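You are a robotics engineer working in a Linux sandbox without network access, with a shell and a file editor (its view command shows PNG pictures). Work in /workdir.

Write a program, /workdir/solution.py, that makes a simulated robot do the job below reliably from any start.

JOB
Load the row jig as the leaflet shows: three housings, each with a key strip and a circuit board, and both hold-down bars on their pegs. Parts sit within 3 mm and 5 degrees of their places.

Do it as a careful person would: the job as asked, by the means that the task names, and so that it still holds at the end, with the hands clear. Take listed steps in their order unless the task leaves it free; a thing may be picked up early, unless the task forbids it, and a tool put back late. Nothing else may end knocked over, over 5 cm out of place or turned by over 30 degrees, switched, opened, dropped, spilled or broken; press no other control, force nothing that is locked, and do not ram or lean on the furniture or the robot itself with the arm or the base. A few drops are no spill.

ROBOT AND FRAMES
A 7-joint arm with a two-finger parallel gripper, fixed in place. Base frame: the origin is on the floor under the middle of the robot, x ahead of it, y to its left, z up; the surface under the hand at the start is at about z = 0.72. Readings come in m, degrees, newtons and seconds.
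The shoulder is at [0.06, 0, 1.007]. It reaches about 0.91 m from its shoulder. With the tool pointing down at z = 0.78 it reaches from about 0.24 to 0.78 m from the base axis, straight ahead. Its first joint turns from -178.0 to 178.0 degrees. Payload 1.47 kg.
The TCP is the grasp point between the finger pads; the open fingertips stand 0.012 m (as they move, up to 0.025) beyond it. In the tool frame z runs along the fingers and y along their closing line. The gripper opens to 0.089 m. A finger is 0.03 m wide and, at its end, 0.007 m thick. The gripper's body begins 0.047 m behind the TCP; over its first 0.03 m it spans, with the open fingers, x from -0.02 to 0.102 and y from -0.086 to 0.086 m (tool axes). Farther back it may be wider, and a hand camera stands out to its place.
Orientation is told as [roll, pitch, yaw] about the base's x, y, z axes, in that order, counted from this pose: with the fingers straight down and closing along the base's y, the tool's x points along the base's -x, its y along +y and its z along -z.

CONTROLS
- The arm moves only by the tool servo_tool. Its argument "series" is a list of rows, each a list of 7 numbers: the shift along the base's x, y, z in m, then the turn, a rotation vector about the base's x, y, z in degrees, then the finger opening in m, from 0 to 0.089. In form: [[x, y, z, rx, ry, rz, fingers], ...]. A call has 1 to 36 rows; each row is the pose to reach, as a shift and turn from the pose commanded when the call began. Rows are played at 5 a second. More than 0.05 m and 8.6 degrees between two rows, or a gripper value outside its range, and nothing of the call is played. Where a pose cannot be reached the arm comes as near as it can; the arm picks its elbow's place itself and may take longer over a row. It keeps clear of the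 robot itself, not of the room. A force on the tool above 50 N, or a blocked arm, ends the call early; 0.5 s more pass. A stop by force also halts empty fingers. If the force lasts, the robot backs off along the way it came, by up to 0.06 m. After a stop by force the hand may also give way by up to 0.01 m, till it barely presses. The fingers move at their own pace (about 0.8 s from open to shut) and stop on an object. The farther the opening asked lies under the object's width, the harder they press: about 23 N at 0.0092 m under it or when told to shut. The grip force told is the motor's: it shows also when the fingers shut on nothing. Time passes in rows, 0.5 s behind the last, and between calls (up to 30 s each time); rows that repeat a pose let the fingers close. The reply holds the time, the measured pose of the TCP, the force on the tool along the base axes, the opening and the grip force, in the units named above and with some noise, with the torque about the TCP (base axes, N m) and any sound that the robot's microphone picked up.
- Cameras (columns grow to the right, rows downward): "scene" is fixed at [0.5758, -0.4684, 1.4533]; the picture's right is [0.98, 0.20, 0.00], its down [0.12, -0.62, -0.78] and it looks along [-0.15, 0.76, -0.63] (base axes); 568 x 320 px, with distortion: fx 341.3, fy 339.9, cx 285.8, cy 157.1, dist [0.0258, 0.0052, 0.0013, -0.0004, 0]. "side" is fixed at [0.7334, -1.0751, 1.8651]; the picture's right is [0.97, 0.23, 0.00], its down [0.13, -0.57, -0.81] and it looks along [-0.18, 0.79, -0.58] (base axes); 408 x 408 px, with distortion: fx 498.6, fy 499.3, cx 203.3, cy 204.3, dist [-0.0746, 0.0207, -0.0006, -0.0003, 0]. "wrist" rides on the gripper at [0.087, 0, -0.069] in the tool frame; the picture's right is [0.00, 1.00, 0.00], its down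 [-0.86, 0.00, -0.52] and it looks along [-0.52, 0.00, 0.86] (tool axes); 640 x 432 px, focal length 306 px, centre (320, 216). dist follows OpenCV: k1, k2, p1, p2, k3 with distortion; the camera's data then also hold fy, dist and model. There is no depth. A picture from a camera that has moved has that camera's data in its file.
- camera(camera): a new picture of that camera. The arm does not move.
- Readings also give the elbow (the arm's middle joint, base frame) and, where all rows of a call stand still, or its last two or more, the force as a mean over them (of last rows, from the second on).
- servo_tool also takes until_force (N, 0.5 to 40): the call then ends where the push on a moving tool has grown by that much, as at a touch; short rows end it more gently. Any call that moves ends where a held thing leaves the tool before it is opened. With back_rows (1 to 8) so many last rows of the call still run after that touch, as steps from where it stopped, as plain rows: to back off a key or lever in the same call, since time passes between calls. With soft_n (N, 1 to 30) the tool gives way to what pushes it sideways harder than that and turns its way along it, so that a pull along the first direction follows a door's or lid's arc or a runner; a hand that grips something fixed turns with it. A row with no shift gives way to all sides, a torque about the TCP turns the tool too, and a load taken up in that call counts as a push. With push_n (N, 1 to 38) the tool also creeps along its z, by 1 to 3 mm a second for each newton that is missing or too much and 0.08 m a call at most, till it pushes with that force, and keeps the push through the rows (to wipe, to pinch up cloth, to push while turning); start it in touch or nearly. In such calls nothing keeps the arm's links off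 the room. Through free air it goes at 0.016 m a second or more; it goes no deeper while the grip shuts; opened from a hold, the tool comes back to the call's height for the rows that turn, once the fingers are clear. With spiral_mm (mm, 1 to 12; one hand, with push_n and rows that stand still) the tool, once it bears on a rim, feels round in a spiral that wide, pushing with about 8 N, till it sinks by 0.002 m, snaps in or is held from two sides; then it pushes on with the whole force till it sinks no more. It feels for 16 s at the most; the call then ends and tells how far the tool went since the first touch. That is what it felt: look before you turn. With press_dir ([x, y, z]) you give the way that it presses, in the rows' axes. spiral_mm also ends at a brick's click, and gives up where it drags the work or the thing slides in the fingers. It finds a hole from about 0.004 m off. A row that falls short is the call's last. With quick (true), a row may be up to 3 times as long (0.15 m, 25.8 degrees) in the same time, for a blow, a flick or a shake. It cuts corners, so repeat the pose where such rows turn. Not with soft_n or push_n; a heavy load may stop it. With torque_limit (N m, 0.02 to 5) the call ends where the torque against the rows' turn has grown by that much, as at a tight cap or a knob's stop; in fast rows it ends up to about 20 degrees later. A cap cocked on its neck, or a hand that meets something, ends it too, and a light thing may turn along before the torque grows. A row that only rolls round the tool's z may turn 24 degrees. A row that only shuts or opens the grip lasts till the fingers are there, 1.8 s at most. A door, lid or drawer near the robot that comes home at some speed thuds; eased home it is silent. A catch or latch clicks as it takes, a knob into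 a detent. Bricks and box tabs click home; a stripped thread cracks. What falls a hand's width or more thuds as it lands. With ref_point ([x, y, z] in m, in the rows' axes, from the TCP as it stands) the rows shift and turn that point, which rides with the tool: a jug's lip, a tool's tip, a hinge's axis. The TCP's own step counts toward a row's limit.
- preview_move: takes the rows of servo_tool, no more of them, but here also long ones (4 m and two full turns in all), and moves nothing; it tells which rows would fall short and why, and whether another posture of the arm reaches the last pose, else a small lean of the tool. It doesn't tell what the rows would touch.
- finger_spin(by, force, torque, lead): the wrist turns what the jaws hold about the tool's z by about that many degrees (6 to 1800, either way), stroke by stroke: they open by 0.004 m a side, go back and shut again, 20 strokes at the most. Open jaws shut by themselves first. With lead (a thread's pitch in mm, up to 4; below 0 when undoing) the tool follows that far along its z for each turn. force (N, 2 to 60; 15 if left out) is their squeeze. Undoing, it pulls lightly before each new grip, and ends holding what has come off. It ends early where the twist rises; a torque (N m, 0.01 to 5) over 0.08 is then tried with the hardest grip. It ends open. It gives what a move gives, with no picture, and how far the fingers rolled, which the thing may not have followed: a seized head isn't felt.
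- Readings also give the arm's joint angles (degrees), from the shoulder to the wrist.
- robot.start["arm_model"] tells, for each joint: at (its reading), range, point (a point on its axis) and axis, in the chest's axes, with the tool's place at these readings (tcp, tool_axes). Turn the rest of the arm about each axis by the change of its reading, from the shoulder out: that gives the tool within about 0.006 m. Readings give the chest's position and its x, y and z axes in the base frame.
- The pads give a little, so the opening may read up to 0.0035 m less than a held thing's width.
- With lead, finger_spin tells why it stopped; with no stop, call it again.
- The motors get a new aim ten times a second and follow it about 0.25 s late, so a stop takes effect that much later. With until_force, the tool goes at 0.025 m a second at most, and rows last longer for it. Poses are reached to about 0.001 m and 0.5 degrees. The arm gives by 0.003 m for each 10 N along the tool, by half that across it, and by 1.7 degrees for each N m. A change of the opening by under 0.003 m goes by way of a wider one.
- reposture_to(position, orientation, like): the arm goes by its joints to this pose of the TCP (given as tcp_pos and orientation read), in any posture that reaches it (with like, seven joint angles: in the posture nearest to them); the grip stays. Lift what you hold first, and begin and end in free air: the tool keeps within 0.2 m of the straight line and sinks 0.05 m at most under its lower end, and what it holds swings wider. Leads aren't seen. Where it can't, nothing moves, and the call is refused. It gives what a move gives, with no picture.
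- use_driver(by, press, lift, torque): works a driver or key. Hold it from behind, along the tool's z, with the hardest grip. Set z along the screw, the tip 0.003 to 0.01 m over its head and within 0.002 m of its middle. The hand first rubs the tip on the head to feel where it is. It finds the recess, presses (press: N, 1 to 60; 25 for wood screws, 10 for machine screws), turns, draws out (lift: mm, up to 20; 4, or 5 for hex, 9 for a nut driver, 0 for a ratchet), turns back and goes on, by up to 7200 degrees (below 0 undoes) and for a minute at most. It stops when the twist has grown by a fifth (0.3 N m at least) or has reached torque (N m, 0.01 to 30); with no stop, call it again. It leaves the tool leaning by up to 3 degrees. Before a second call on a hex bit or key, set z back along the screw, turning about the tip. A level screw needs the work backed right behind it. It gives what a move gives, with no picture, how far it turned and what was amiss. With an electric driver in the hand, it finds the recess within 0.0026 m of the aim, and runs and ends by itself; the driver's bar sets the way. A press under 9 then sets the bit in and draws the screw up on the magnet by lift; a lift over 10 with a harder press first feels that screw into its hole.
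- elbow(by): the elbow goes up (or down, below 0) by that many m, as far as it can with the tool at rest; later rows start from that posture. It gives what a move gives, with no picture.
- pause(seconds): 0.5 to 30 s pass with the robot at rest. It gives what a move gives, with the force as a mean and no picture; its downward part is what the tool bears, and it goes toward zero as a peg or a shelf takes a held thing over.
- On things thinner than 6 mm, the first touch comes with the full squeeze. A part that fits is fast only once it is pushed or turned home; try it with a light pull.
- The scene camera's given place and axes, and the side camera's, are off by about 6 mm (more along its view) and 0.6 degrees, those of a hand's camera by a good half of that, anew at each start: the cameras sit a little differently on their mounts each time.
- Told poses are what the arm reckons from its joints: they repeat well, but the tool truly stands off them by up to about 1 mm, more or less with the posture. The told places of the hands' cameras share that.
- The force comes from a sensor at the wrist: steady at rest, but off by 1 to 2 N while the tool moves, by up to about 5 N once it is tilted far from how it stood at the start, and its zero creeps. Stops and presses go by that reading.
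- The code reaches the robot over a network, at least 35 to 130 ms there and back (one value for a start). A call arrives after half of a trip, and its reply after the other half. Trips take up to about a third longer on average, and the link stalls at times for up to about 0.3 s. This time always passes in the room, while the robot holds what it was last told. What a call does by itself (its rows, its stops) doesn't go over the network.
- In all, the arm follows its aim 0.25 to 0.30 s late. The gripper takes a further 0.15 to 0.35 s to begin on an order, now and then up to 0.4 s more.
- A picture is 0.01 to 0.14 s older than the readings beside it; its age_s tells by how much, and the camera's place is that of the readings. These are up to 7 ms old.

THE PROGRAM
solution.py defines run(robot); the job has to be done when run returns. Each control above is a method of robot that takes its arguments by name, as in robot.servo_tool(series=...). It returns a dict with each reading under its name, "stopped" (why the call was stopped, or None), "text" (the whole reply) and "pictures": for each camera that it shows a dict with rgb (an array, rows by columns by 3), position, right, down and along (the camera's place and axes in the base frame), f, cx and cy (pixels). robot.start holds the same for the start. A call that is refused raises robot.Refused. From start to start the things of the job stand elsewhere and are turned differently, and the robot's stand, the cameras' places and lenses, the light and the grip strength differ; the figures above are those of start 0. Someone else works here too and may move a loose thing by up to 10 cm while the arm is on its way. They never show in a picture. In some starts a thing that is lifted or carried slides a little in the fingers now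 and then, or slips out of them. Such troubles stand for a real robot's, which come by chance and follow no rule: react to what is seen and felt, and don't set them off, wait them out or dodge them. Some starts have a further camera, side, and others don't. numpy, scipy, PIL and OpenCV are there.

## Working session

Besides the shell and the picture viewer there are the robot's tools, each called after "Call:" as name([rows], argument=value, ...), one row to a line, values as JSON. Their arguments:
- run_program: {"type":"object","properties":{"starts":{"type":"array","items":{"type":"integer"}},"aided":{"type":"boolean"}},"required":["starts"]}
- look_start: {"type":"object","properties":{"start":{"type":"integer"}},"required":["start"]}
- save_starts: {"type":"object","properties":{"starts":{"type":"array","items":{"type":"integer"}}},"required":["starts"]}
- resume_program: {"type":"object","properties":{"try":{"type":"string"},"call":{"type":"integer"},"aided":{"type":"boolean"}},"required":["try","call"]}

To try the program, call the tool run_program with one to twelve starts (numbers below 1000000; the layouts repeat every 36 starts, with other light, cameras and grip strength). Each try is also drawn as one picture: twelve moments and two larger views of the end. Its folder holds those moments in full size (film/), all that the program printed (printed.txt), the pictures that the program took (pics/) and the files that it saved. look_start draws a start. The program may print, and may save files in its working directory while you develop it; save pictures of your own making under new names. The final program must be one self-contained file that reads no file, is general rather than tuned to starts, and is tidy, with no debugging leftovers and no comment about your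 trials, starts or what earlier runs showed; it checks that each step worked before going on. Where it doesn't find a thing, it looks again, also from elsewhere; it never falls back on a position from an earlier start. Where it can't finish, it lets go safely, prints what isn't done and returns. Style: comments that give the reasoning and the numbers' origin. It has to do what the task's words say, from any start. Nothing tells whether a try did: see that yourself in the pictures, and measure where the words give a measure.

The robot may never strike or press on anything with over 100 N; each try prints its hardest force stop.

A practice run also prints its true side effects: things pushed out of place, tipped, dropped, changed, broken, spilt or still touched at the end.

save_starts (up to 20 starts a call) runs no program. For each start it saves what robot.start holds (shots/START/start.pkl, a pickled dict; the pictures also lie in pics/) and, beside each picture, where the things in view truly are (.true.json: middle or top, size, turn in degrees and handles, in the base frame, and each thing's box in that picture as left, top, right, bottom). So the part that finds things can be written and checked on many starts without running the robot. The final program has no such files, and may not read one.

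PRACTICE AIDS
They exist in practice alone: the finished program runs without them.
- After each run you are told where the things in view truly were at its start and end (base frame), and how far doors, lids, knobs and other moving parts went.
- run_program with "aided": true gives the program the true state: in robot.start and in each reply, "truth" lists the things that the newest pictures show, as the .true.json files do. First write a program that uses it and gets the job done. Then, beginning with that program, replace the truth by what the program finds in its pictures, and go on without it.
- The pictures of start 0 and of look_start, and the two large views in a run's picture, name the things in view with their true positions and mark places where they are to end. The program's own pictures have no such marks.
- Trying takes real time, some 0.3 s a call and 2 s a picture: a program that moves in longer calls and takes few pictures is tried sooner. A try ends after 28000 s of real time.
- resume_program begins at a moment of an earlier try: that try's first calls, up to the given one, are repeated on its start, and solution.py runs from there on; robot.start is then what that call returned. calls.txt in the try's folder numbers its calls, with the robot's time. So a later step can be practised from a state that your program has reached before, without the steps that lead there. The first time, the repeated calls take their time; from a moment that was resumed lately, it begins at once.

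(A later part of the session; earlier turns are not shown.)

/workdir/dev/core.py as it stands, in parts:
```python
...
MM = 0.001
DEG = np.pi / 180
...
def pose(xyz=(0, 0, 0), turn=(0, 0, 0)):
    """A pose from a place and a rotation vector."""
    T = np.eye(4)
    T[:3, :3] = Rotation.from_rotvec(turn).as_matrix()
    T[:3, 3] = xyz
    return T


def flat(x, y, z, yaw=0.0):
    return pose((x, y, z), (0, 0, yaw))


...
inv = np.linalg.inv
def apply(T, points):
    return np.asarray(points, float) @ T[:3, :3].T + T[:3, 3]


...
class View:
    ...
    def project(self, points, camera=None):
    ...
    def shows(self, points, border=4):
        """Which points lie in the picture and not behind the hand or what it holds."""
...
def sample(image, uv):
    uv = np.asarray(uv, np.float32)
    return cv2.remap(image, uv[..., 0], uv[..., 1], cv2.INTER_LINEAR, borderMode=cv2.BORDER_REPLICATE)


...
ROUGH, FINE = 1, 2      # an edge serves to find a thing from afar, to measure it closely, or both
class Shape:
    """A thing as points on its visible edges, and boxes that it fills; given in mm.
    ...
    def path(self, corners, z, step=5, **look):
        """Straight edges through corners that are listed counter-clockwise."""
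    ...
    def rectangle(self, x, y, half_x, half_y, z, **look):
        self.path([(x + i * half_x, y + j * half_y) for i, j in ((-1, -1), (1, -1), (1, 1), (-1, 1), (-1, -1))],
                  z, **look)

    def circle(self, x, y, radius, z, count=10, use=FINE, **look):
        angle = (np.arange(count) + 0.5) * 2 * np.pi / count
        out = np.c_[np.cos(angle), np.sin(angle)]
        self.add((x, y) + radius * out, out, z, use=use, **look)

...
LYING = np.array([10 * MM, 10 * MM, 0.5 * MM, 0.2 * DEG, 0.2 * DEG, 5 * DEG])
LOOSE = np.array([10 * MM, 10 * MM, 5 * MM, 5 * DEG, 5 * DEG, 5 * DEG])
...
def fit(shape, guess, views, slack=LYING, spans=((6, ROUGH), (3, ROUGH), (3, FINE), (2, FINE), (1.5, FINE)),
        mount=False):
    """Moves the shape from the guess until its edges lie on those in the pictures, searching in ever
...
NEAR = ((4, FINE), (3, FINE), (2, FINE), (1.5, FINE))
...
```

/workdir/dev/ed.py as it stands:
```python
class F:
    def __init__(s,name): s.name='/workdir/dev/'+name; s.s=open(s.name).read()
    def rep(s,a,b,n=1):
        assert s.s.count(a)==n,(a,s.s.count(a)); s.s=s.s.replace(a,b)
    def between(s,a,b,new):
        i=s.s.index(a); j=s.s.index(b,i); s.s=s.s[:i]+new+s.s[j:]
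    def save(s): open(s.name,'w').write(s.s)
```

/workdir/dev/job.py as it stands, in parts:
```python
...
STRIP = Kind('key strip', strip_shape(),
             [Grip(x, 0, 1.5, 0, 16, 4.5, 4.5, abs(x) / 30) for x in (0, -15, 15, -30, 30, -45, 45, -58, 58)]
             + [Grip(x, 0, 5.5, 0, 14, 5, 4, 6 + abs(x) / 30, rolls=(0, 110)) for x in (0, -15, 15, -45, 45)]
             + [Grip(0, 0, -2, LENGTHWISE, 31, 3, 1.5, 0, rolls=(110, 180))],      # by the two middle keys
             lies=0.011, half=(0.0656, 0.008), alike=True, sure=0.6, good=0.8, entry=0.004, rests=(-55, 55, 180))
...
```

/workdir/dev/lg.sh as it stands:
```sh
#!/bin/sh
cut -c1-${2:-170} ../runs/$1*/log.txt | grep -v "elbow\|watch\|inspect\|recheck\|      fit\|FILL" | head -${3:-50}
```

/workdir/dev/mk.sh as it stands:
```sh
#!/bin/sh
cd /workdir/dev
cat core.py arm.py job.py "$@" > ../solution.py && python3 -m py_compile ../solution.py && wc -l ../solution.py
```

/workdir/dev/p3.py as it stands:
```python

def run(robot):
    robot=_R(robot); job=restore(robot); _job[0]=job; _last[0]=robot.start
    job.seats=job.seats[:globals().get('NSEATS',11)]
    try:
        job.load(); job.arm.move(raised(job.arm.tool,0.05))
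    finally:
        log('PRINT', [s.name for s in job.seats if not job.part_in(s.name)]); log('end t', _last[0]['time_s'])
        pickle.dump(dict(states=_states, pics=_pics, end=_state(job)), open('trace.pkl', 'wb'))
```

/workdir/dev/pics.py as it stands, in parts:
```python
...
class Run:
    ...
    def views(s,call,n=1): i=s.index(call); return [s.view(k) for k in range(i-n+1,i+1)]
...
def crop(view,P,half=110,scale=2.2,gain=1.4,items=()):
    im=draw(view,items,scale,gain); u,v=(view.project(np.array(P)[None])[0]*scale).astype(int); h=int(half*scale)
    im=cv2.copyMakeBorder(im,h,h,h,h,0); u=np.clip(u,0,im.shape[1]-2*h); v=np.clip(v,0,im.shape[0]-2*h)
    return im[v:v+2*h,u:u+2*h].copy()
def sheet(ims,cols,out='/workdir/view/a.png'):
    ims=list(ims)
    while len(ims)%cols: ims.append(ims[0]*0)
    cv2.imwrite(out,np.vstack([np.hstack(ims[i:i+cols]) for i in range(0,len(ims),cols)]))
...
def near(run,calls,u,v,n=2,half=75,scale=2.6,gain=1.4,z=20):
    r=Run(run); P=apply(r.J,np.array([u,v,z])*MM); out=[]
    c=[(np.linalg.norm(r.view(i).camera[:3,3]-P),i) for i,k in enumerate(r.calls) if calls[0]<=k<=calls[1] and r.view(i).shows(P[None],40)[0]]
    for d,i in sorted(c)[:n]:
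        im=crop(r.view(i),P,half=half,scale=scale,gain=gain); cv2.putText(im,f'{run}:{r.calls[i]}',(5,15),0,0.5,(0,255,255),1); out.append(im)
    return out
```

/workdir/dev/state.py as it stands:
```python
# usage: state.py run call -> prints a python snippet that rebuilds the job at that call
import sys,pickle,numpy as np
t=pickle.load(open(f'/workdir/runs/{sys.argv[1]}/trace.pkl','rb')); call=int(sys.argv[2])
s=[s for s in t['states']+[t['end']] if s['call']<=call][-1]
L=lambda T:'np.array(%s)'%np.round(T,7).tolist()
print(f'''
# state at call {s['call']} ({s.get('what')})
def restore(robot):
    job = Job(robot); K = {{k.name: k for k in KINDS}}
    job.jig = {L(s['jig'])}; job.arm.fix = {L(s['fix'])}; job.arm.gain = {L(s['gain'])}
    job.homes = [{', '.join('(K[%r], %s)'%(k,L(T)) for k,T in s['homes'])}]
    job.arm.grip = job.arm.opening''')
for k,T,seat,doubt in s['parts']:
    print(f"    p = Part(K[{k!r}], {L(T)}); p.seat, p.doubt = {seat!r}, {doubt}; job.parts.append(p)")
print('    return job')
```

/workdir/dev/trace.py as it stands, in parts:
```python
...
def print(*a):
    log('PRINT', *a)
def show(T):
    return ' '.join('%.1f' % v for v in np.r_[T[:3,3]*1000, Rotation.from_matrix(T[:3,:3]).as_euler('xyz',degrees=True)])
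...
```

```bash
cd /workdir/dev; ./lg.sh 034; python3 state.py 031_start54 9999 > st.py; ./mk.sh trace.py st.py p3.py; sed -i "s/^def run(robot):\$/def run(robot):/" ../solution.py; echo "NSEATS=6" >> ../solution.py
```

```text
[4]     swing J [-46.5, 18.7, 120.2, 111.8, -34.0, 90.3, 125.2]
[10]   grip (-72.3 2.1 35.6 34.6 -0.0 89.5) (0, 0, 11.5)   0.0 0.0 36.5 0.0 -0.0 180.0 short 1.8 stretch 0.568
[16] PRINT right hold-down bar: the fingers did not close on it
[23]   grip (-72.2 2.0 35.3 34.5 -0.0 89.5) (0, 0, 28) L (20, 110) 0.0 11.3 44.5 0.0 -34.5 -90.0 short 0.0 stretch 0.575
[29] PRINT right hold-down bar: the fingers did not close on it
[36]   grip (-71.9 2.2 35.3 34.0 0.1 89.6) (0, 0, 11.5)   4.3 0.0 38.7 0.0 -10.0 180.0 short 0.0 stretch 0.644
[42] PRINT right hold-down bar: the fingers did not close on it
[49]   grip (-71.9 2.3 35.4 34.2 0.1 89.6) (0, 0, 28) L (20, 110) 0.0 11.2 44.5 -0.0 34.2 90.0 short 0.0 stretch 0.576
[55] PRINT right hold-down bar: the fingers did not close on it
[65]   grip (-72.2 2.0 35.3 34.3 -0.1 89.5) (0, 0, 11.5)   -4.3 0.0 38.7 0.0 10.0 180.0 short 2.0 stretch 0.496
[72] PRINT right hold-down bar: the fingers did not close on it
[81]   grip (-72.2 2.2 35.3 34.3 0.0 89.5) (0, 0, 28) L (20, 110) -0.0 7.5 46.6 0.0 -24.4 -90.0 short 0.0 stretch 0.565
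[88] PRINT right hold-down bar: the fingers did not close on it
[95]   grip (-72.0 2.1 35.3 33.5 0.0 89.5) (0, 0, 11.5)   0.0 0.0 36.5 0.0 -0.0 180.0 short 1.7 stretch 0.568
[101] PRINT right hold-down bar: the fingers did not close on it
[110]   grip (-72.3 2.0 35.4 34.6 -0.0 89.5) (44, 0, 5)  (0, 180) 44.0 9.5 22.6 29.6 0.0 180.0 short 4.1 stretch 0.637
[117]   TURN from 35 to 0 g 0.0175
[118]     STOP stopped in row 9: the held thing left the tool; the commanded pose is  F [-1.2, 1.0, -0.1] g 0.0017 J [13.7, 28.4, 51.3, 118.0, -23.1, 47.1, 4.7]
[118] PRINT right hold-down bar: it slipped out of the fingers
[126]   scan hold-down bar cpu 9.3 ['(-144.8 46.8 30.7 -0.5 -11.7 5.6)']
[126]   grip (-144.8 46.8 30.7 -0.5 -11.7 5.6) (0, 0, 11.5)   0.0 0.0 36.5 0.0 -0.0 180.0 short 0.0 stretch 0.704
[133] PRINT right hold-down bar: the fingers did not close on it
[141]   grip (-145.2 46.4 30.7 1.0 -11.9 5.5) (0, 0, 11.5)   0.0 0.0 36.5 0.0 -0.0 180.0 short 0.0 stretch 0.693
[147] PRINT right hold-down bar: the fingers did not close on it
[154]   grip (-144.9 46.3 31.0 0.3 -11.8 5.5) (0, 0, 11.5)   0.0 0.0 36.5 0.0 -0.0 180.0 short 0.0 stretch 0.698
[160] PRINT right hold-down bar: the fingers did not close on it
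[167]   scan hold-down bar cpu 9.0 ['(-144.9 46.3 30.4 1.1 -11.8 5.5)']
[167]   grip (-144.9 46.3 30.4 1.1 -11.8 5.5) (-44, 0, 5)  (0, 180) -44.0 0.4 25.0 1.1 -0.0 180.0 short 0.0 stretch 0.722
[173]   TURN from 1 to 0 g 0.0158
[176]     STOP stopped in row 4: the force on the tool changed by as much as was aske F [0.2, 0.1, -1.7] g 0.0158 J [57.7, 28.1, 26.7, 118.7, -21.3, 38.0, 25.7]
[179]     turned (-314.9 -2.0 -0.1 0.3 0.0 118.0) [55.9, 23.7, 29.0, 118.6, -18.0, 42.1, 23.4]
[189]   grip (-314.8 -3.0 20.3 0.5 0.0 118.1) (0, 0, 11.5)   0.0 0.0 36.5 0.0 -0.0 180.0 short 0.0 stretch 0.731
[196] PRINT right hold-down bar: the fingers did not close on it
[203]   grip (-314.7 -2.7 20.0 -0.1 0.0 118.1) (0, 0, 11.5)   0.0 0.0 36.5 0.0 -0.0 180.0 short 0.0 stretch 0.732
[209] PRINT right hold-down bar: the fingers did not close on it
[216]   grip (-314.6 -2.8 20.3 0.4 -0.0 118.1) (-44, 0, 5)  (0, 180) -44.0 0.1 25.0 0.4 -0.0 180.0 short 0.0 stretch 0.664
[222]   TURN from 1 to 0 g 0.0158
[225]     STOP stopped in row 4: the force on the tool changed by as much as was aske F [0.8, 0.6, -1.4] g 0.0158 J [86.7, 25.4, -3.2, 119.9, 2.3, 34.5, 8.8]
[228]     turned (-314.9 -2.0 -0.1 0.3 0.0 118.0) [86.6, 21.1, -3.1, 119.4, 1.6, 39.4, 9.2]
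[235]   grip (-314.8 -2.2 20.0 0.5 0.0 118.3) (0, 0, 11.5)   0.0 0.0 36.5 0.0 -0.0 180.0 short 0.0 stretch 0.732
[241] PRINT right hold-down bar: the fingers did not close on it
[242] PRINT ['right hold-down bar']
[242] end t 1723.7
1427 ../solution.py
```

Call:
resume_program(try="031_start54", call=695)

```text
start 54: the program ran to its end; ended at 1391 s after 116 calls; force stops 0; side effects: none; picture: runs/035_start54/film.png
truly, at the start (base frame, m): control panel housing middle [0.084, 0.505, 0.735], turned -42.0 degrees; rubber key strip middle [0.627, 0.236, 0.735], turned -46.0 degrees; display circuit board middle [0.474, 0.089, 0.738], turned -47.0 degrees; control panel housing middle [0.154, 0.579, 0.735], turned -44.0 degrees; rubber key strip middle [0.653, 0.257, 0.735], turned -47.0 degrees; display circuit board middle [0.53, 0.142, 0.738], turned -45.0 degrees; control panel housing middle [0.26, 0.703, 0.735], turned -28.0 degrees; rubber key strip middle [0.678, 0.279, 0.735], turned -46.0 degrees; display circuit board middle [0.587, 0.196, 0.738], turned -47.0 degrees; hold-down bar middle [0.661, 0.087, 0.735], turned -43.0 degrees; hold-down bar middle [0.754, -0.004, 0.735], turned 124.0 degrees
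truly, at the end (base frame, m): control panel housing middle [0.328, 0.299, 0.745], turned -45.0 degrees; rubber key strip middle [0.343, 0.314, 0.737], turned -45.0 degrees; display circuit board middle [0.474, 0.089, 0.738], turned -47.0 degrees; control panel housing middle [0.389, 0.361, 0.745], turned -45.0 degrees; rubber key strip middle [0.466, 0.438, 0.737], turned 135.0 degrees; display circuit board middle [0.53, 0.142, 0.738], turned -45.0 degrees; control panel housing middle [0.452, 0.423, 0.745], turned -45.0 degrees; rubber key strip middle [0.403, 0.376, 0.737], turned -45.0 degrees; display circuit board middle [0.586, 0.196, 0.738], turned -47.0 degrees; hold-down bar middle [0.661, 0.087, 0.735], turned -43.0 degrees; hold-down bar middle [0.754, -0.004, 0.735], turned 124.0 degrees; leaflet middle [0.628, 0.54, 0.853], turned -45.0 degrees; foam parts rest middle [0.567, 0.176, 0.727], turned -46.0 degrees
truly, parts that move: mailer left inner wall turns from 90 (shut) to 0 (open) degrees: 0 at the start, 0 to 0 on the way, 0 at the end; mailer left wall top turns from 90 (shut) to 0 (open) degrees: 0 at the start, 0 to 0 on the way, 0 at the end; mailer left front ear turns from 90 (shut) to 0 (open) degrees: -0 at the start, -0 to -0 on the way, -0 at the end; mailer left outer wall turns from 90 (shut) to 0 (open) degrees: 0 at the start, 0 to 0 on the way, 0 at the end
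```

```bash
cd /workdir/dev; ./lg.sh 035; python3 state.py 031_start56 9999 > st.py; ./mk.sh trace.py st.py p3.py; echo "NSEATS=6" >> ../solution.py
```

```text
[7]   scan key strip cpu 13.8 ['(9.5 96.2 24.9 51.5 0.0 0.1)']
[7]   grip (9.5 96.2 24.9 51.5 0.0 0.1) (0, 0, 5.5)  (0, 110) 0.0 15.6 18.0 51.4 0.0 180.0 short 0.0 stretch 0.776
[13]   TURN from 52 to 20 g 0.0119
[20]     turned (-320.7 -12.6 -0.3 0.2 -0.1 121.4) [88.8, 42.3, 4.1, 89.4, -37.0, 63.6, 36.8]
[28]   scan key strip cpu 4.1 ['(-322.9 -13.7 3.2 51.9 -0.3 121.4)']
[28]   grip (-322.9 -13.7 3.2 -51.9 0.3 -58.6) (0, 0, 5.5)  (0, 110) 0.0 -15.7 17.8 52.0 0.0 -0.0 short 0.0 stretch 0.785
[34]   TURN from -53 to -20 g 0.0106
[40]     turned (-320.7 -12.6 -0.3 -0.2 0.1 -58.6) [101.5, 43.3, -12.0, 89.5, -26.1, 60.0, 31.2]
[47]   scan key strip cpu 4.1 ['(-324.4 -13.6 3.9 52.7 -0.3 121.4)']
[47]   grip (-324.4 -13.6 3.9 -52.7 0.3 -58.6) (0, 0, 5.5)  (0, 110) 0.0 -15.9 17.6 52.8 0.0 -0.0 short 0.0 stretch 0.786
[53]   TURN from -53 to -20 g 0.0096
[59]     turned (-320.7 -12.6 -0.3 -0.2 0.1 -58.6) [111.2, 45.5, -24.2, 90.0, -16.8, 58.0, 26.2]
[66]   grip (-328.0 -16.2 0.3 -1.0 0.6 -58.6) (0, 0, 1.5)   0.0 0.0 26.5 0.0 -0.0 -0.0 short 0.0 stretch 0.784
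[99]   put True 0.4 0.7 16.9 -0.4 0.0 0.1
[109] DONE back key strip -0.0 0.6 -0.7 3.5 0.4 0.3
[116] PRINT []
[116] end t 1390.8
1426 ../solution.py
```

Call:
resume_program(try="031_start56", call=461)

```text
start 56: the program ran to its end; ended at 1099 s after 196 calls; force stops 0; side effects: none; picture: runs/036_start56/film.png
truly, at the start (base frame, m): control panel housing middle [0.327, 0.351, 0.735], turned -86.0 degrees; rubber key strip middle [0.525, -0.23, 0.735], turned -89.0 degrees; display circuit board middle [0.313, -0.231, 0.738], turned -91.0 degrees; control panel housing middle [0.446, 0.355, 0.735], turned -91.0 degrees; rubber key strip middle [0.559, -0.232, 0.735], turned -91.0 degrees; display circuit board middle [0.391, -0.231, 0.738], turned -89.0 degrees; control panel housing middle [0.559, 0.34, 0.735], turned -89.0 degrees; rubber key strip middle [0.592, -0.234, 0.735], turned -90.0 degrees; display circuit board middle [0.469, -0.231, 0.738], turned -91.0 degrees; hold-down bar middle [0.44, -0.366, 0.735], turned -98.0 degrees; hold-down bar middle [0.467, -0.45, 0.735], turned -83.0 degrees; foam parts rest middle [0.44, -0.232, 0.727], turned -90.0 degrees
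truly, at the end (base frame, m): 
truly, parts that move: mailer left inner wall turns from 90 (shut) to 0 (open) degrees: 0 at the start, 0 to 0 on the way, 0 at the end; mailer left wall top turns from 90 (shut) to 0 (open) degrees: 0 at the start, 0 to 0 on the way, 0 at the end; mailer left outer wall turns from 90 (shut) to 0 (open) degrees: 0 at the start, 0 to 0 on the way, 0 at the end
```

```bash
cd /workdir/dev; ./lg.sh 036
```

```text
[0] sweep True
[25]   scan key strip cpu 53.8 ['(239.1 -105.6 24.3 -177.1 0.2 179.7)', '(643.1 -75.3 20.2 -118.5 -4.0 89.4)', '(648.7 -76.1 6.1 -130.1 1.2 87.5)']
[25]   grip (239.1 -105.6 24.3 177.1 -0.2 -0.3) (0, 0, -2) L (110, 180) 0.0 -7.5 -20.5 180.0 17.2 90.0 short 0.0 stretch 0.530
[27] PRINT back key strip: it is not where it was
[34]   grip (239.6 -104.9 26.4 -178.3 -0.1 -0.4) (0, 0, -2) L (110, 180) 0.0 -4.9 -21.1 -180.0 11.8 90.0 short 0.0 stretch 0.467
[36] PRINT back key strip: it is not where it was
[44]   grip (239.3 -104.8 26.0 -178.9 0.1 -0.4) (0, 0, -2) L (110, 180) 0.0 -0.4 -21.6 -180.0 1.2 90.0 short 0.0 stretch 0.407
[50]   TURN from -179 to -120 g 0.0316
[57]     turned (-325.4 14.7 -0.4 0.1 0.2 43.7) [21.5, 43.6, 20.1, 148.5, 0.5, -68.4, -15.7]
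[61]     swing J [30.8, 15.3, -4.3, 85.1, -158.9, -70.5, 111.0]
[67]   scan key strip cpu 3.7 ['(643.1 -75.3 20.2 -118.5 -4.0 89.4)', '(648.7 -76.1 6.1 -130.1 1.2 87.5)', '(-329.7 18.3 8.7 -178.7 -0.2 43.9)']
[67]   grip (-329.7 18.3 8.7 -178.7 -0.2 43.9) (0, 0, -2) L (110, 180) 0.0 -8.8 -19.9 -180.0 21.3 90.0 short 0.0 stretch 0.851
[69] PRINT back key strip: it is not where it was
[76]   grip (-329.9 18.7 9.4 -179.2 -0.4 43.9) (0, 0, -2) L (110, 180) 0.0 -4.6 -21.2 -180.0 10.9 90.0 short 0.0 stretch 0.776
[78] PRINT back key strip: it is not where it was
[85]   grip (-330.0 18.7 9.6 -178.0 -0.6 43.8) (0, 0, -2) L (110, 180) 0.0 -0.7 -21.6 -180.0 2.0 90.0 short 0.0 stretch 0.702
[91] PRINT back key strip: the fingers did not close on it
[98]   grip (-329.7 19.0 8.5 -178.9 -0.2 43.9) (0, 0, -2) L (110, 180) -2.1 -4.7 -21.1 -174.9 11.1 90.9 short 0.0 stretch 0.777
[100] PRINT back key strip: it is not where it was
[107]   grip (-329.7 19.1 9.5 -179.9 -0.4 43.9) (0, 0, -2) L (110, 180) 0.0 -8.5 -20.1 -180.0 20.2 90.0 short 0.0 stretch 0.852
[109] PRINT back key strip: it is not where it was
[117]   grip (-329.7 18.9 8.9 -179.5 -0.3 43.9) (0, 0, -2) L (110, 180) 2.1 -4.5 -21.1 174.9 10.5 89.1 short 0.0 stretch 0.778
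[119] PRINT back key strip: it is not where it was
[127]   grip (-329.7 18.9 9.0 -179.4 -0.1 43.9) (0, 0, -2) L (110, 180) 0.0 -4.5 -21.2 -180.0 10.6 90.0 short 0.0 stretch 0.776
[129] PRINT back key strip: it is not where it was
[136]   grip (-329.7 18.9 9.3 -179.7 -0.5 43.9) (0, 0, -2) L (110, 180) -2.1 -0.1 -21.5 -175.0 0.4 90.0 short 0.0 stretch 0.702
[142] PRINT back key strip: the fingers did not close on it
[150]   grip (-328.8 20.9 9.4 179.8 -0.4 43.1) (0, 0, -2) L (110, 180) 0.0 -8.4 -20.2 180.0 19.8 90.0 short 0.0 stretch 0.853
[152] PRINT back key strip: it is not where it was
[160]   grip (-328.8 20.9 8.7 -179.6 -0.2 43.1) (0, 0, -2) L (110, 180) 0.0 -4.4 -21.2 -180.0 10.4 90.0 short 0.0 stretch 0.778
[162] PRINT back key strip: it is not where it was
[170]   grip (-328.9 20.8 9.2 -178.2 -0.7 43.1) (0, 0, -2) L (110, 180) 0.0 -9.0 -19.9 -180.0 21.8 90.0 short 0.0 stretch 0.853
[172] PRINT back key strip: it is not where it was
[179]   grip (-328.9 20.7 9.5 -178.1 -0.8 43.1) (0, 0, -2) L (110, 180) -2.1 -4.9 -21.0 -174.9 11.9 90.9 short 0.0 stretch 0.778
[181] PRINT back key strip: it is not where it was
[189]   grip (-328.8 20.9 9.4 -179.6 -0.1 43.1) (0, 0, -2) L (110, 180) 2.1 -0.1 -21.5 175.0 0.4 90.0 short 0.0 stretch 0.705
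[195] PRINT back key strip: the fingers did not close on it
[196] PRINT ['back key strip']
[196] end t 1098.7
```

```bash
cd /workdir/dev; grep "fit" ../runs/036_start56/log.txt | cut -c1-80 | head -12; grep -B3 "did not close" ../runs/036_start56/log.txt | cut -c1-140 | head -8; python3 - <<'E'
from pics import *
ims=[]
r=Run('036_start56')
for c in (27,46,67,69,87):
    v=r.views(c)[0]; P=apply(r.J,np.array([239,-105,20] if c<50 else [-329.7,18.5,5])*MM); ims.append(crop(v,P,100,1.9,1.2))
ims+=near('036_start56',(0,25),643,-75,1,100,1.9,1.2)
sheet(ims,3)
E
```

```text
[27]       fit 0.57 seen 1.00 (239.0 -106.4 24.4 177.0 -0.2 -0.3) d -0.1 0.8 -0.
[34]       fit 0.85 seen 3.00 (239.6 -104.9 26.4 -178.3 -0.1 -0.4) d 0.5 -0.6 -2
[36]       fit 0.55 seen 1.00 (239.3 -105.2 26.3 -178.3 -0.1 -0.4) d -0.2 0.3 0.
[44]       fit 0.84 seen 3.00 (239.3 -104.8 26.0 -178.9 0.1 -0.4) d -0.3 -0.0 0.
[46]       fit 0.67 seen 1.00 (239.7 -105.1 26.0 -178.9 0.1 -0.5) d 0.4 0.3 -0.0
[67]       fit 0.48 seen 3.00 (-330.1 19.6 -5.0 8.1 0.2 43.8) d -0.0 6.8 -4.7 8.
[69]       fit 0.48 seen 1.00 (-329.9 18.0 8.6 -178.7 -0.2 44.2) d -0.4 0.1 0.1 
[76]       fit 0.86 seen 3.00 (-329.9 18.7 9.4 -179.2 -0.4 43.9) d 0.1 -0.4 -0.7
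[78]       fit 0.58 seen 1.00 (-330.2 18.5 9.3 -179.2 -0.4 44.3) d -0.3 -0.0 0.1
[85]       fit 0.85 seen 3.00 (-330.0 18.7 9.6 -178.0 -0.6 43.8) d -0.1 -0.1 -0.
[87]       fit 0.65 seen 1.00 (-330.2 18.3 9.7 -178.0 -0.6 44.2) d -0.4 0.1 -0.1
[98]       fit 0.82 seen 3.00 (-329.7 19.0 8.5 -178.9 -0.2 43.9) d 0.8 -0.1 1.2 
[85]   inspect  
[85]   grip (-330.0 18.7 9.6 -178.0 -0.6 43.8) (0, 0, -2) L (110, 180) 0.0 -0.7 -21.6 -180.0 2.0 90.0 short 0.0 stretch 0.702
[87]       fit 0.65 seen 1.00 (-330.2 18.3 9.7 -178.0 -0.6 44.2) d -0.4 0.1 -0.1 -0.0 -0.0 -0.5
[91] PRINT back key strip: the fingers did not close on it
--
[136]   inspect  
[136]   grip (-329.7 18.9 9.3 -179.7 -0.5 43.9) (0, 0, -2) L (110, 180) -2.1 -0.1 -21.5 -175.0 0.4 90.0 short 0.0 stretch 0.702
[138]       fit 0.65 seen 1.00 (-330.0 18.8 9.4 -179.7 -0.5 44.2) d -0.2 -0.1 -0.1 -0.0 0.0 -0.3
```

View /workdir/view/a.png

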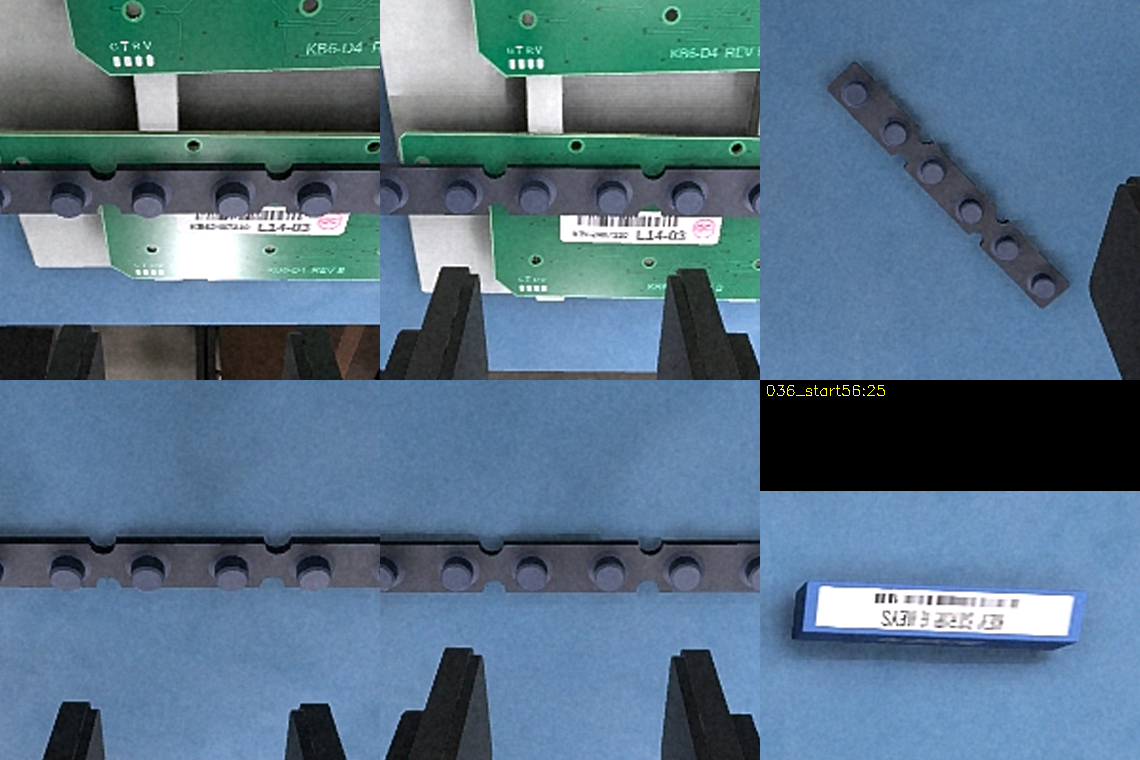

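```bash
cd /workdir/dev; cat > t21.py <<'E'
from pics import *
r=Run('036_start56')
T0=r.J@pose(np.array([-330,18.6,8.7])*MM)@flat(0,0,0,44*DEG)@pose(turn=(np.pi,0,0))
sets=[r.views(c,n) for c,n in ((69,1),(78,1),(87,1),(76,3))]
def model(rad,z,zm,base,sign,skirt=2):
    k=Shape()
    k.rectangle(0, 0, 65.6, 8, zm, layer='violet', use=ROUGH)
    for side in (-1, 1):
        for a, b in ((-63, -28), (-18, 18), (28, 63)):
            k.path([(side * a, -side * 8), (side * b, -side * 8)], zm, sign=0, skirt=skirt, use=FINE)
        k.path([(side * 65.6, -side * 6), (side * 65.6, side * 6)], zm, step=3, sign=0, skirt=skirt, use=FINE)
    for x in (-56.1, -33.45, -11.4, 11.4, 33.45, 56.1): k.circle(x,0,rad,z,count=12,sign=sign)
    return k
F=pose(turn=(np.pi,0,0))
for rad in (3.8,4.2,4.5):
  for z in (-0.8,0):
    for zm,sk in ((-6.5,2),(-7.2,1.5),(-6.5,0)):
        k=model(rad,z,zm,0,0,sk); fs=[fit(k,T0@F,v,LYING,NEAR) for v in sets]
        print(rad,z,zm,sk,' '.join('%.2f'%f.score for f in fs))
k=model(4.2,0,-6.5,0,1)
sheet([crop(v[0],T0[:3,3],50,5,1.6,[(k,fit(k,T0@F,v,LYING,NEAR).pose)]) for v in sets[:3]],3)
E
python3 t21.py
```

```text
3.8 -0.8 -6.5 2 0.64 0.69 0.64 0.82
3.8 -0.8 -7.2 1.5 0.60 0.64 0.61 0.79
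3.8 -0.8 -6.5 0 0.77 0.82 0.73 0.81
3.8 0 -6.5 2 0.62 0.65 0.67 0.81
3.8 0 -7.2 1.5 0.55 0.62 0.60 0.74
3.8 0 -6.5 0 0.64 0.67 0.67 0.77
4.2 -0.8 -6.5 2 0.70 0.76 0.82 0.84
4.2 -0.8 -7.2 1.5 0.68 0.65 0.65 0.79
4.2 -0.8 -6.5 0 0.78 0.82 0.85 0.82
4.2 0 -6.5 2 0.61 0.62 0.70 0.85
4.2 0 -7.2 1.5 0.58 0.59 0.69 0.81
4.2 0 -6.5 0 0.59 0.69 0.82 0.80
4.5 -0.8 -6.5 2 0.70 0.68 0.69 0.80
4.5 -0.8 -7.2 1.5 0.64 0.59 0.67 0.74
4.5 -0.8 -6.5 0 0.76 0.75 0.84 0.80
4.5 0 -6.5 2 0.60 0.57 0.66 0.79
4.5 0 -7.2 1.5 0.54 0.51 0.61 0.75
4.5 0 -6.5 0 0.53 0.65 0.80 0.78
```

View /workdir/view/a.png

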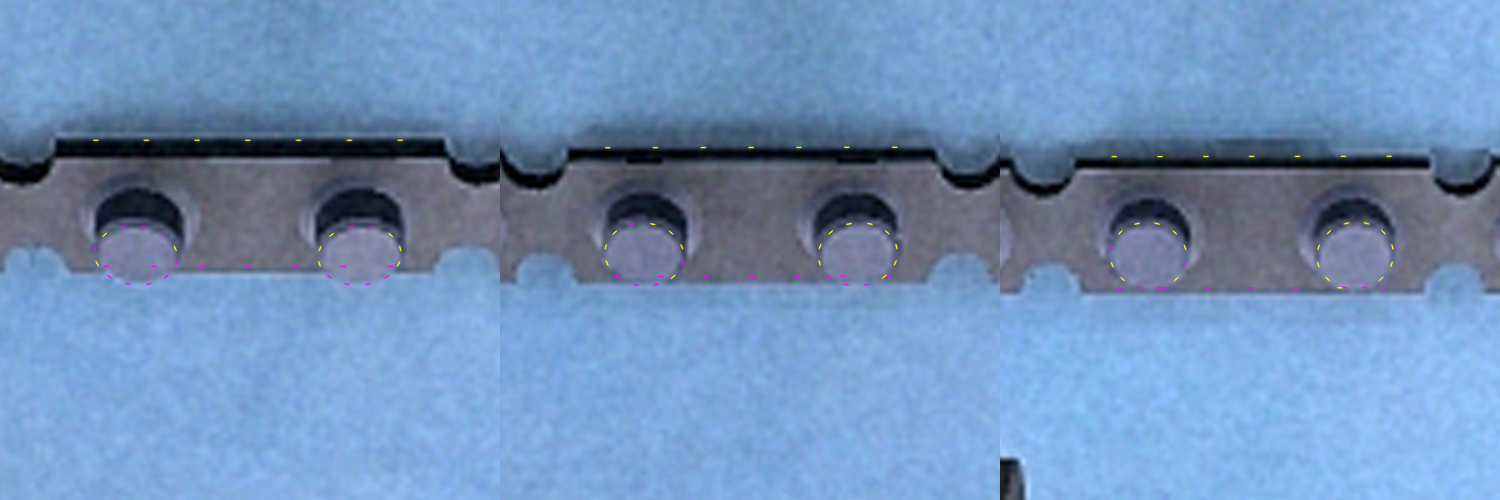

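```bash
cd /workdir/dev; python3 - <<'E'
from ed import F
f=F('t21.py')
f.between("for rad in (3.8","k=model(4.2",'''for rad in (4.2,):
  for z in (-0.8,-0.4,0):
    for zm,sk in ((-5.7,3),(-5.7,2),(-5.2,3),(-6.1,2.6)):
        k=model(rad,z,zm,0,0,sk); fs=[fit(k,T0@F,v,LYING,NEAR) for v in sets]
        print(rad,z,zm,sk,' '.join('%.2f'%f.score for f in fs), show(inv(r.J)@fit(k,T0@F,sets[3],LOOSE,NEAR).pose)[2])
''')
f.save()
E
python3 t21.py
```

```text
4.2 -0.8 -5.7 3 0.79 0.92 0.89 0.87 9.4
4.2 -0.8 -5.7 2 0.69 0.75 0.71 0.83 9.4
4.2 -0.8 -5.2 3 0.70 0.83 0.84 0.86 9.2
4.2 -0.8 -6.1 2.6 0.83 0.89 0.89 0.86 9.6
4.2 -0.4 -5.7 3 0.82 0.88 0.88 0.86 9.2
4.2 -0.4 -5.7 2 0.73 0.88 0.73 0.84 9.2
4.2 -0.4 -5.2 3 0.77 0.89 0.90 0.86 9.0
4.2 -0.4 -6.1 2.6 0.78 0.84 0.84 0.87 9.4
4.2 0 -5.7 3 0.76 0.82 0.87 0.87 9.0
4.2 0 -5.7 2 0.73 0.78 0.77 0.85 9.0
4.2 0 -5.2 3 0.79 0.89 0.89 0.87 8.8
4.2 0 -6.1 2.6 0.70 0.76 0.81 0.87 9.2
```

```bash
cd /workdir/dev; cat > t22.py <<'E'
from pics import *
def vals(views,T):
    P=apply(T,STRIP.shape.colour[0]); out=[]
    for v in views:
        im=cv2.GaussianBlur(v.rgb,(0,0),1.2); out.append(sample(im,v.project(P)[None])[0][v.shows(P)])
    return np.vstack(out)
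def rep(tag,c):
    r,g,b=c.T; print(tag,np.median(c,0).round(),*[np.percentile(3*(b-g-k*abs(g-r)),60).round() for k in (1.5,2.5,3.5)])
for d in sorted(glob.glob('/workdir/runs/030_*')):
    r=Run(d.split('/')[-1]); s=[s for s in r.t['states'] if s['what']=='fill'][0]; views=r.views(s['call'],6)
    rep(d[-7:],np.vstack([vals(views,T) for k,T,_,_ in s['parts'] if k=='key strip']))
    s=[s for s in r.t['states'] if s['what']=='fill' and s['seat']=='front circuit board'][0]; views=r.views(s['call'],3)
    rep('  in jig',np.vstack([vals(views,T) for k,T,_,_ in s['parts'] if k=='key strip']))
r=Run('036_start56'); views=r.views(25,12)
for k,T,_,_ in r.t['end']['parts']:
    if k=='key strip' and (inv(r.J)@T)[0,3]>0.5: rep('carton',vals(views,T))
E
python3 t22.py
```

```text
start51 [56. 58. 70.] 27.0 21.0 15.0
  in jig [49. 51. 61.] 26.0 21.0 17.0
start53 [54. 56. 67.] 31.0 26.0 22.0
  in jig [55. 57. 69.] 29.0 24.0 19.0
start54 [62. 63. 75.] 28.0 23.0 18.0
  in jig [57. 59. 71.] 27.0 22.0 16.0
start55 [58. 59. 71.] 30.0 26.0 22.0
  in jig [46. 48. 58.] 25.0 21.0 17.0
start56 [64. 65. 78.] 31.0 25.0 21.0
  in jig [50. 52. 62.] 24.0 20.0 16.0
start57 [59. 60. 72.] 29.0 24.0 20.0
  in jig [54. 55. 66.] 27.0 23.0 19.0
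start58 [57. 59. 70.] 29.0 24.0 20.0
  in jig [52. 53. 64.] 27.0 23.0 19.0
start59 [65. 67. 80.] 31.0 26.0 20.0
  in jig [54. 56. 69.] 29.0 24.0 18.0
start60 [57. 58. 69.] 27.0 23.0 18.0
  in jig [52. 53. 65.] 26.0 21.0 15.0
start61 [57. 58. 70.] 27.0 21.0 15.0
  in jig [52. 54. 65.] 25.0 18.0 12.0
carton [164. 178. 219.] 56.0 14.0 -30.0
carton [106. 131. 181.] 41.0 -41.0 -116.0
```

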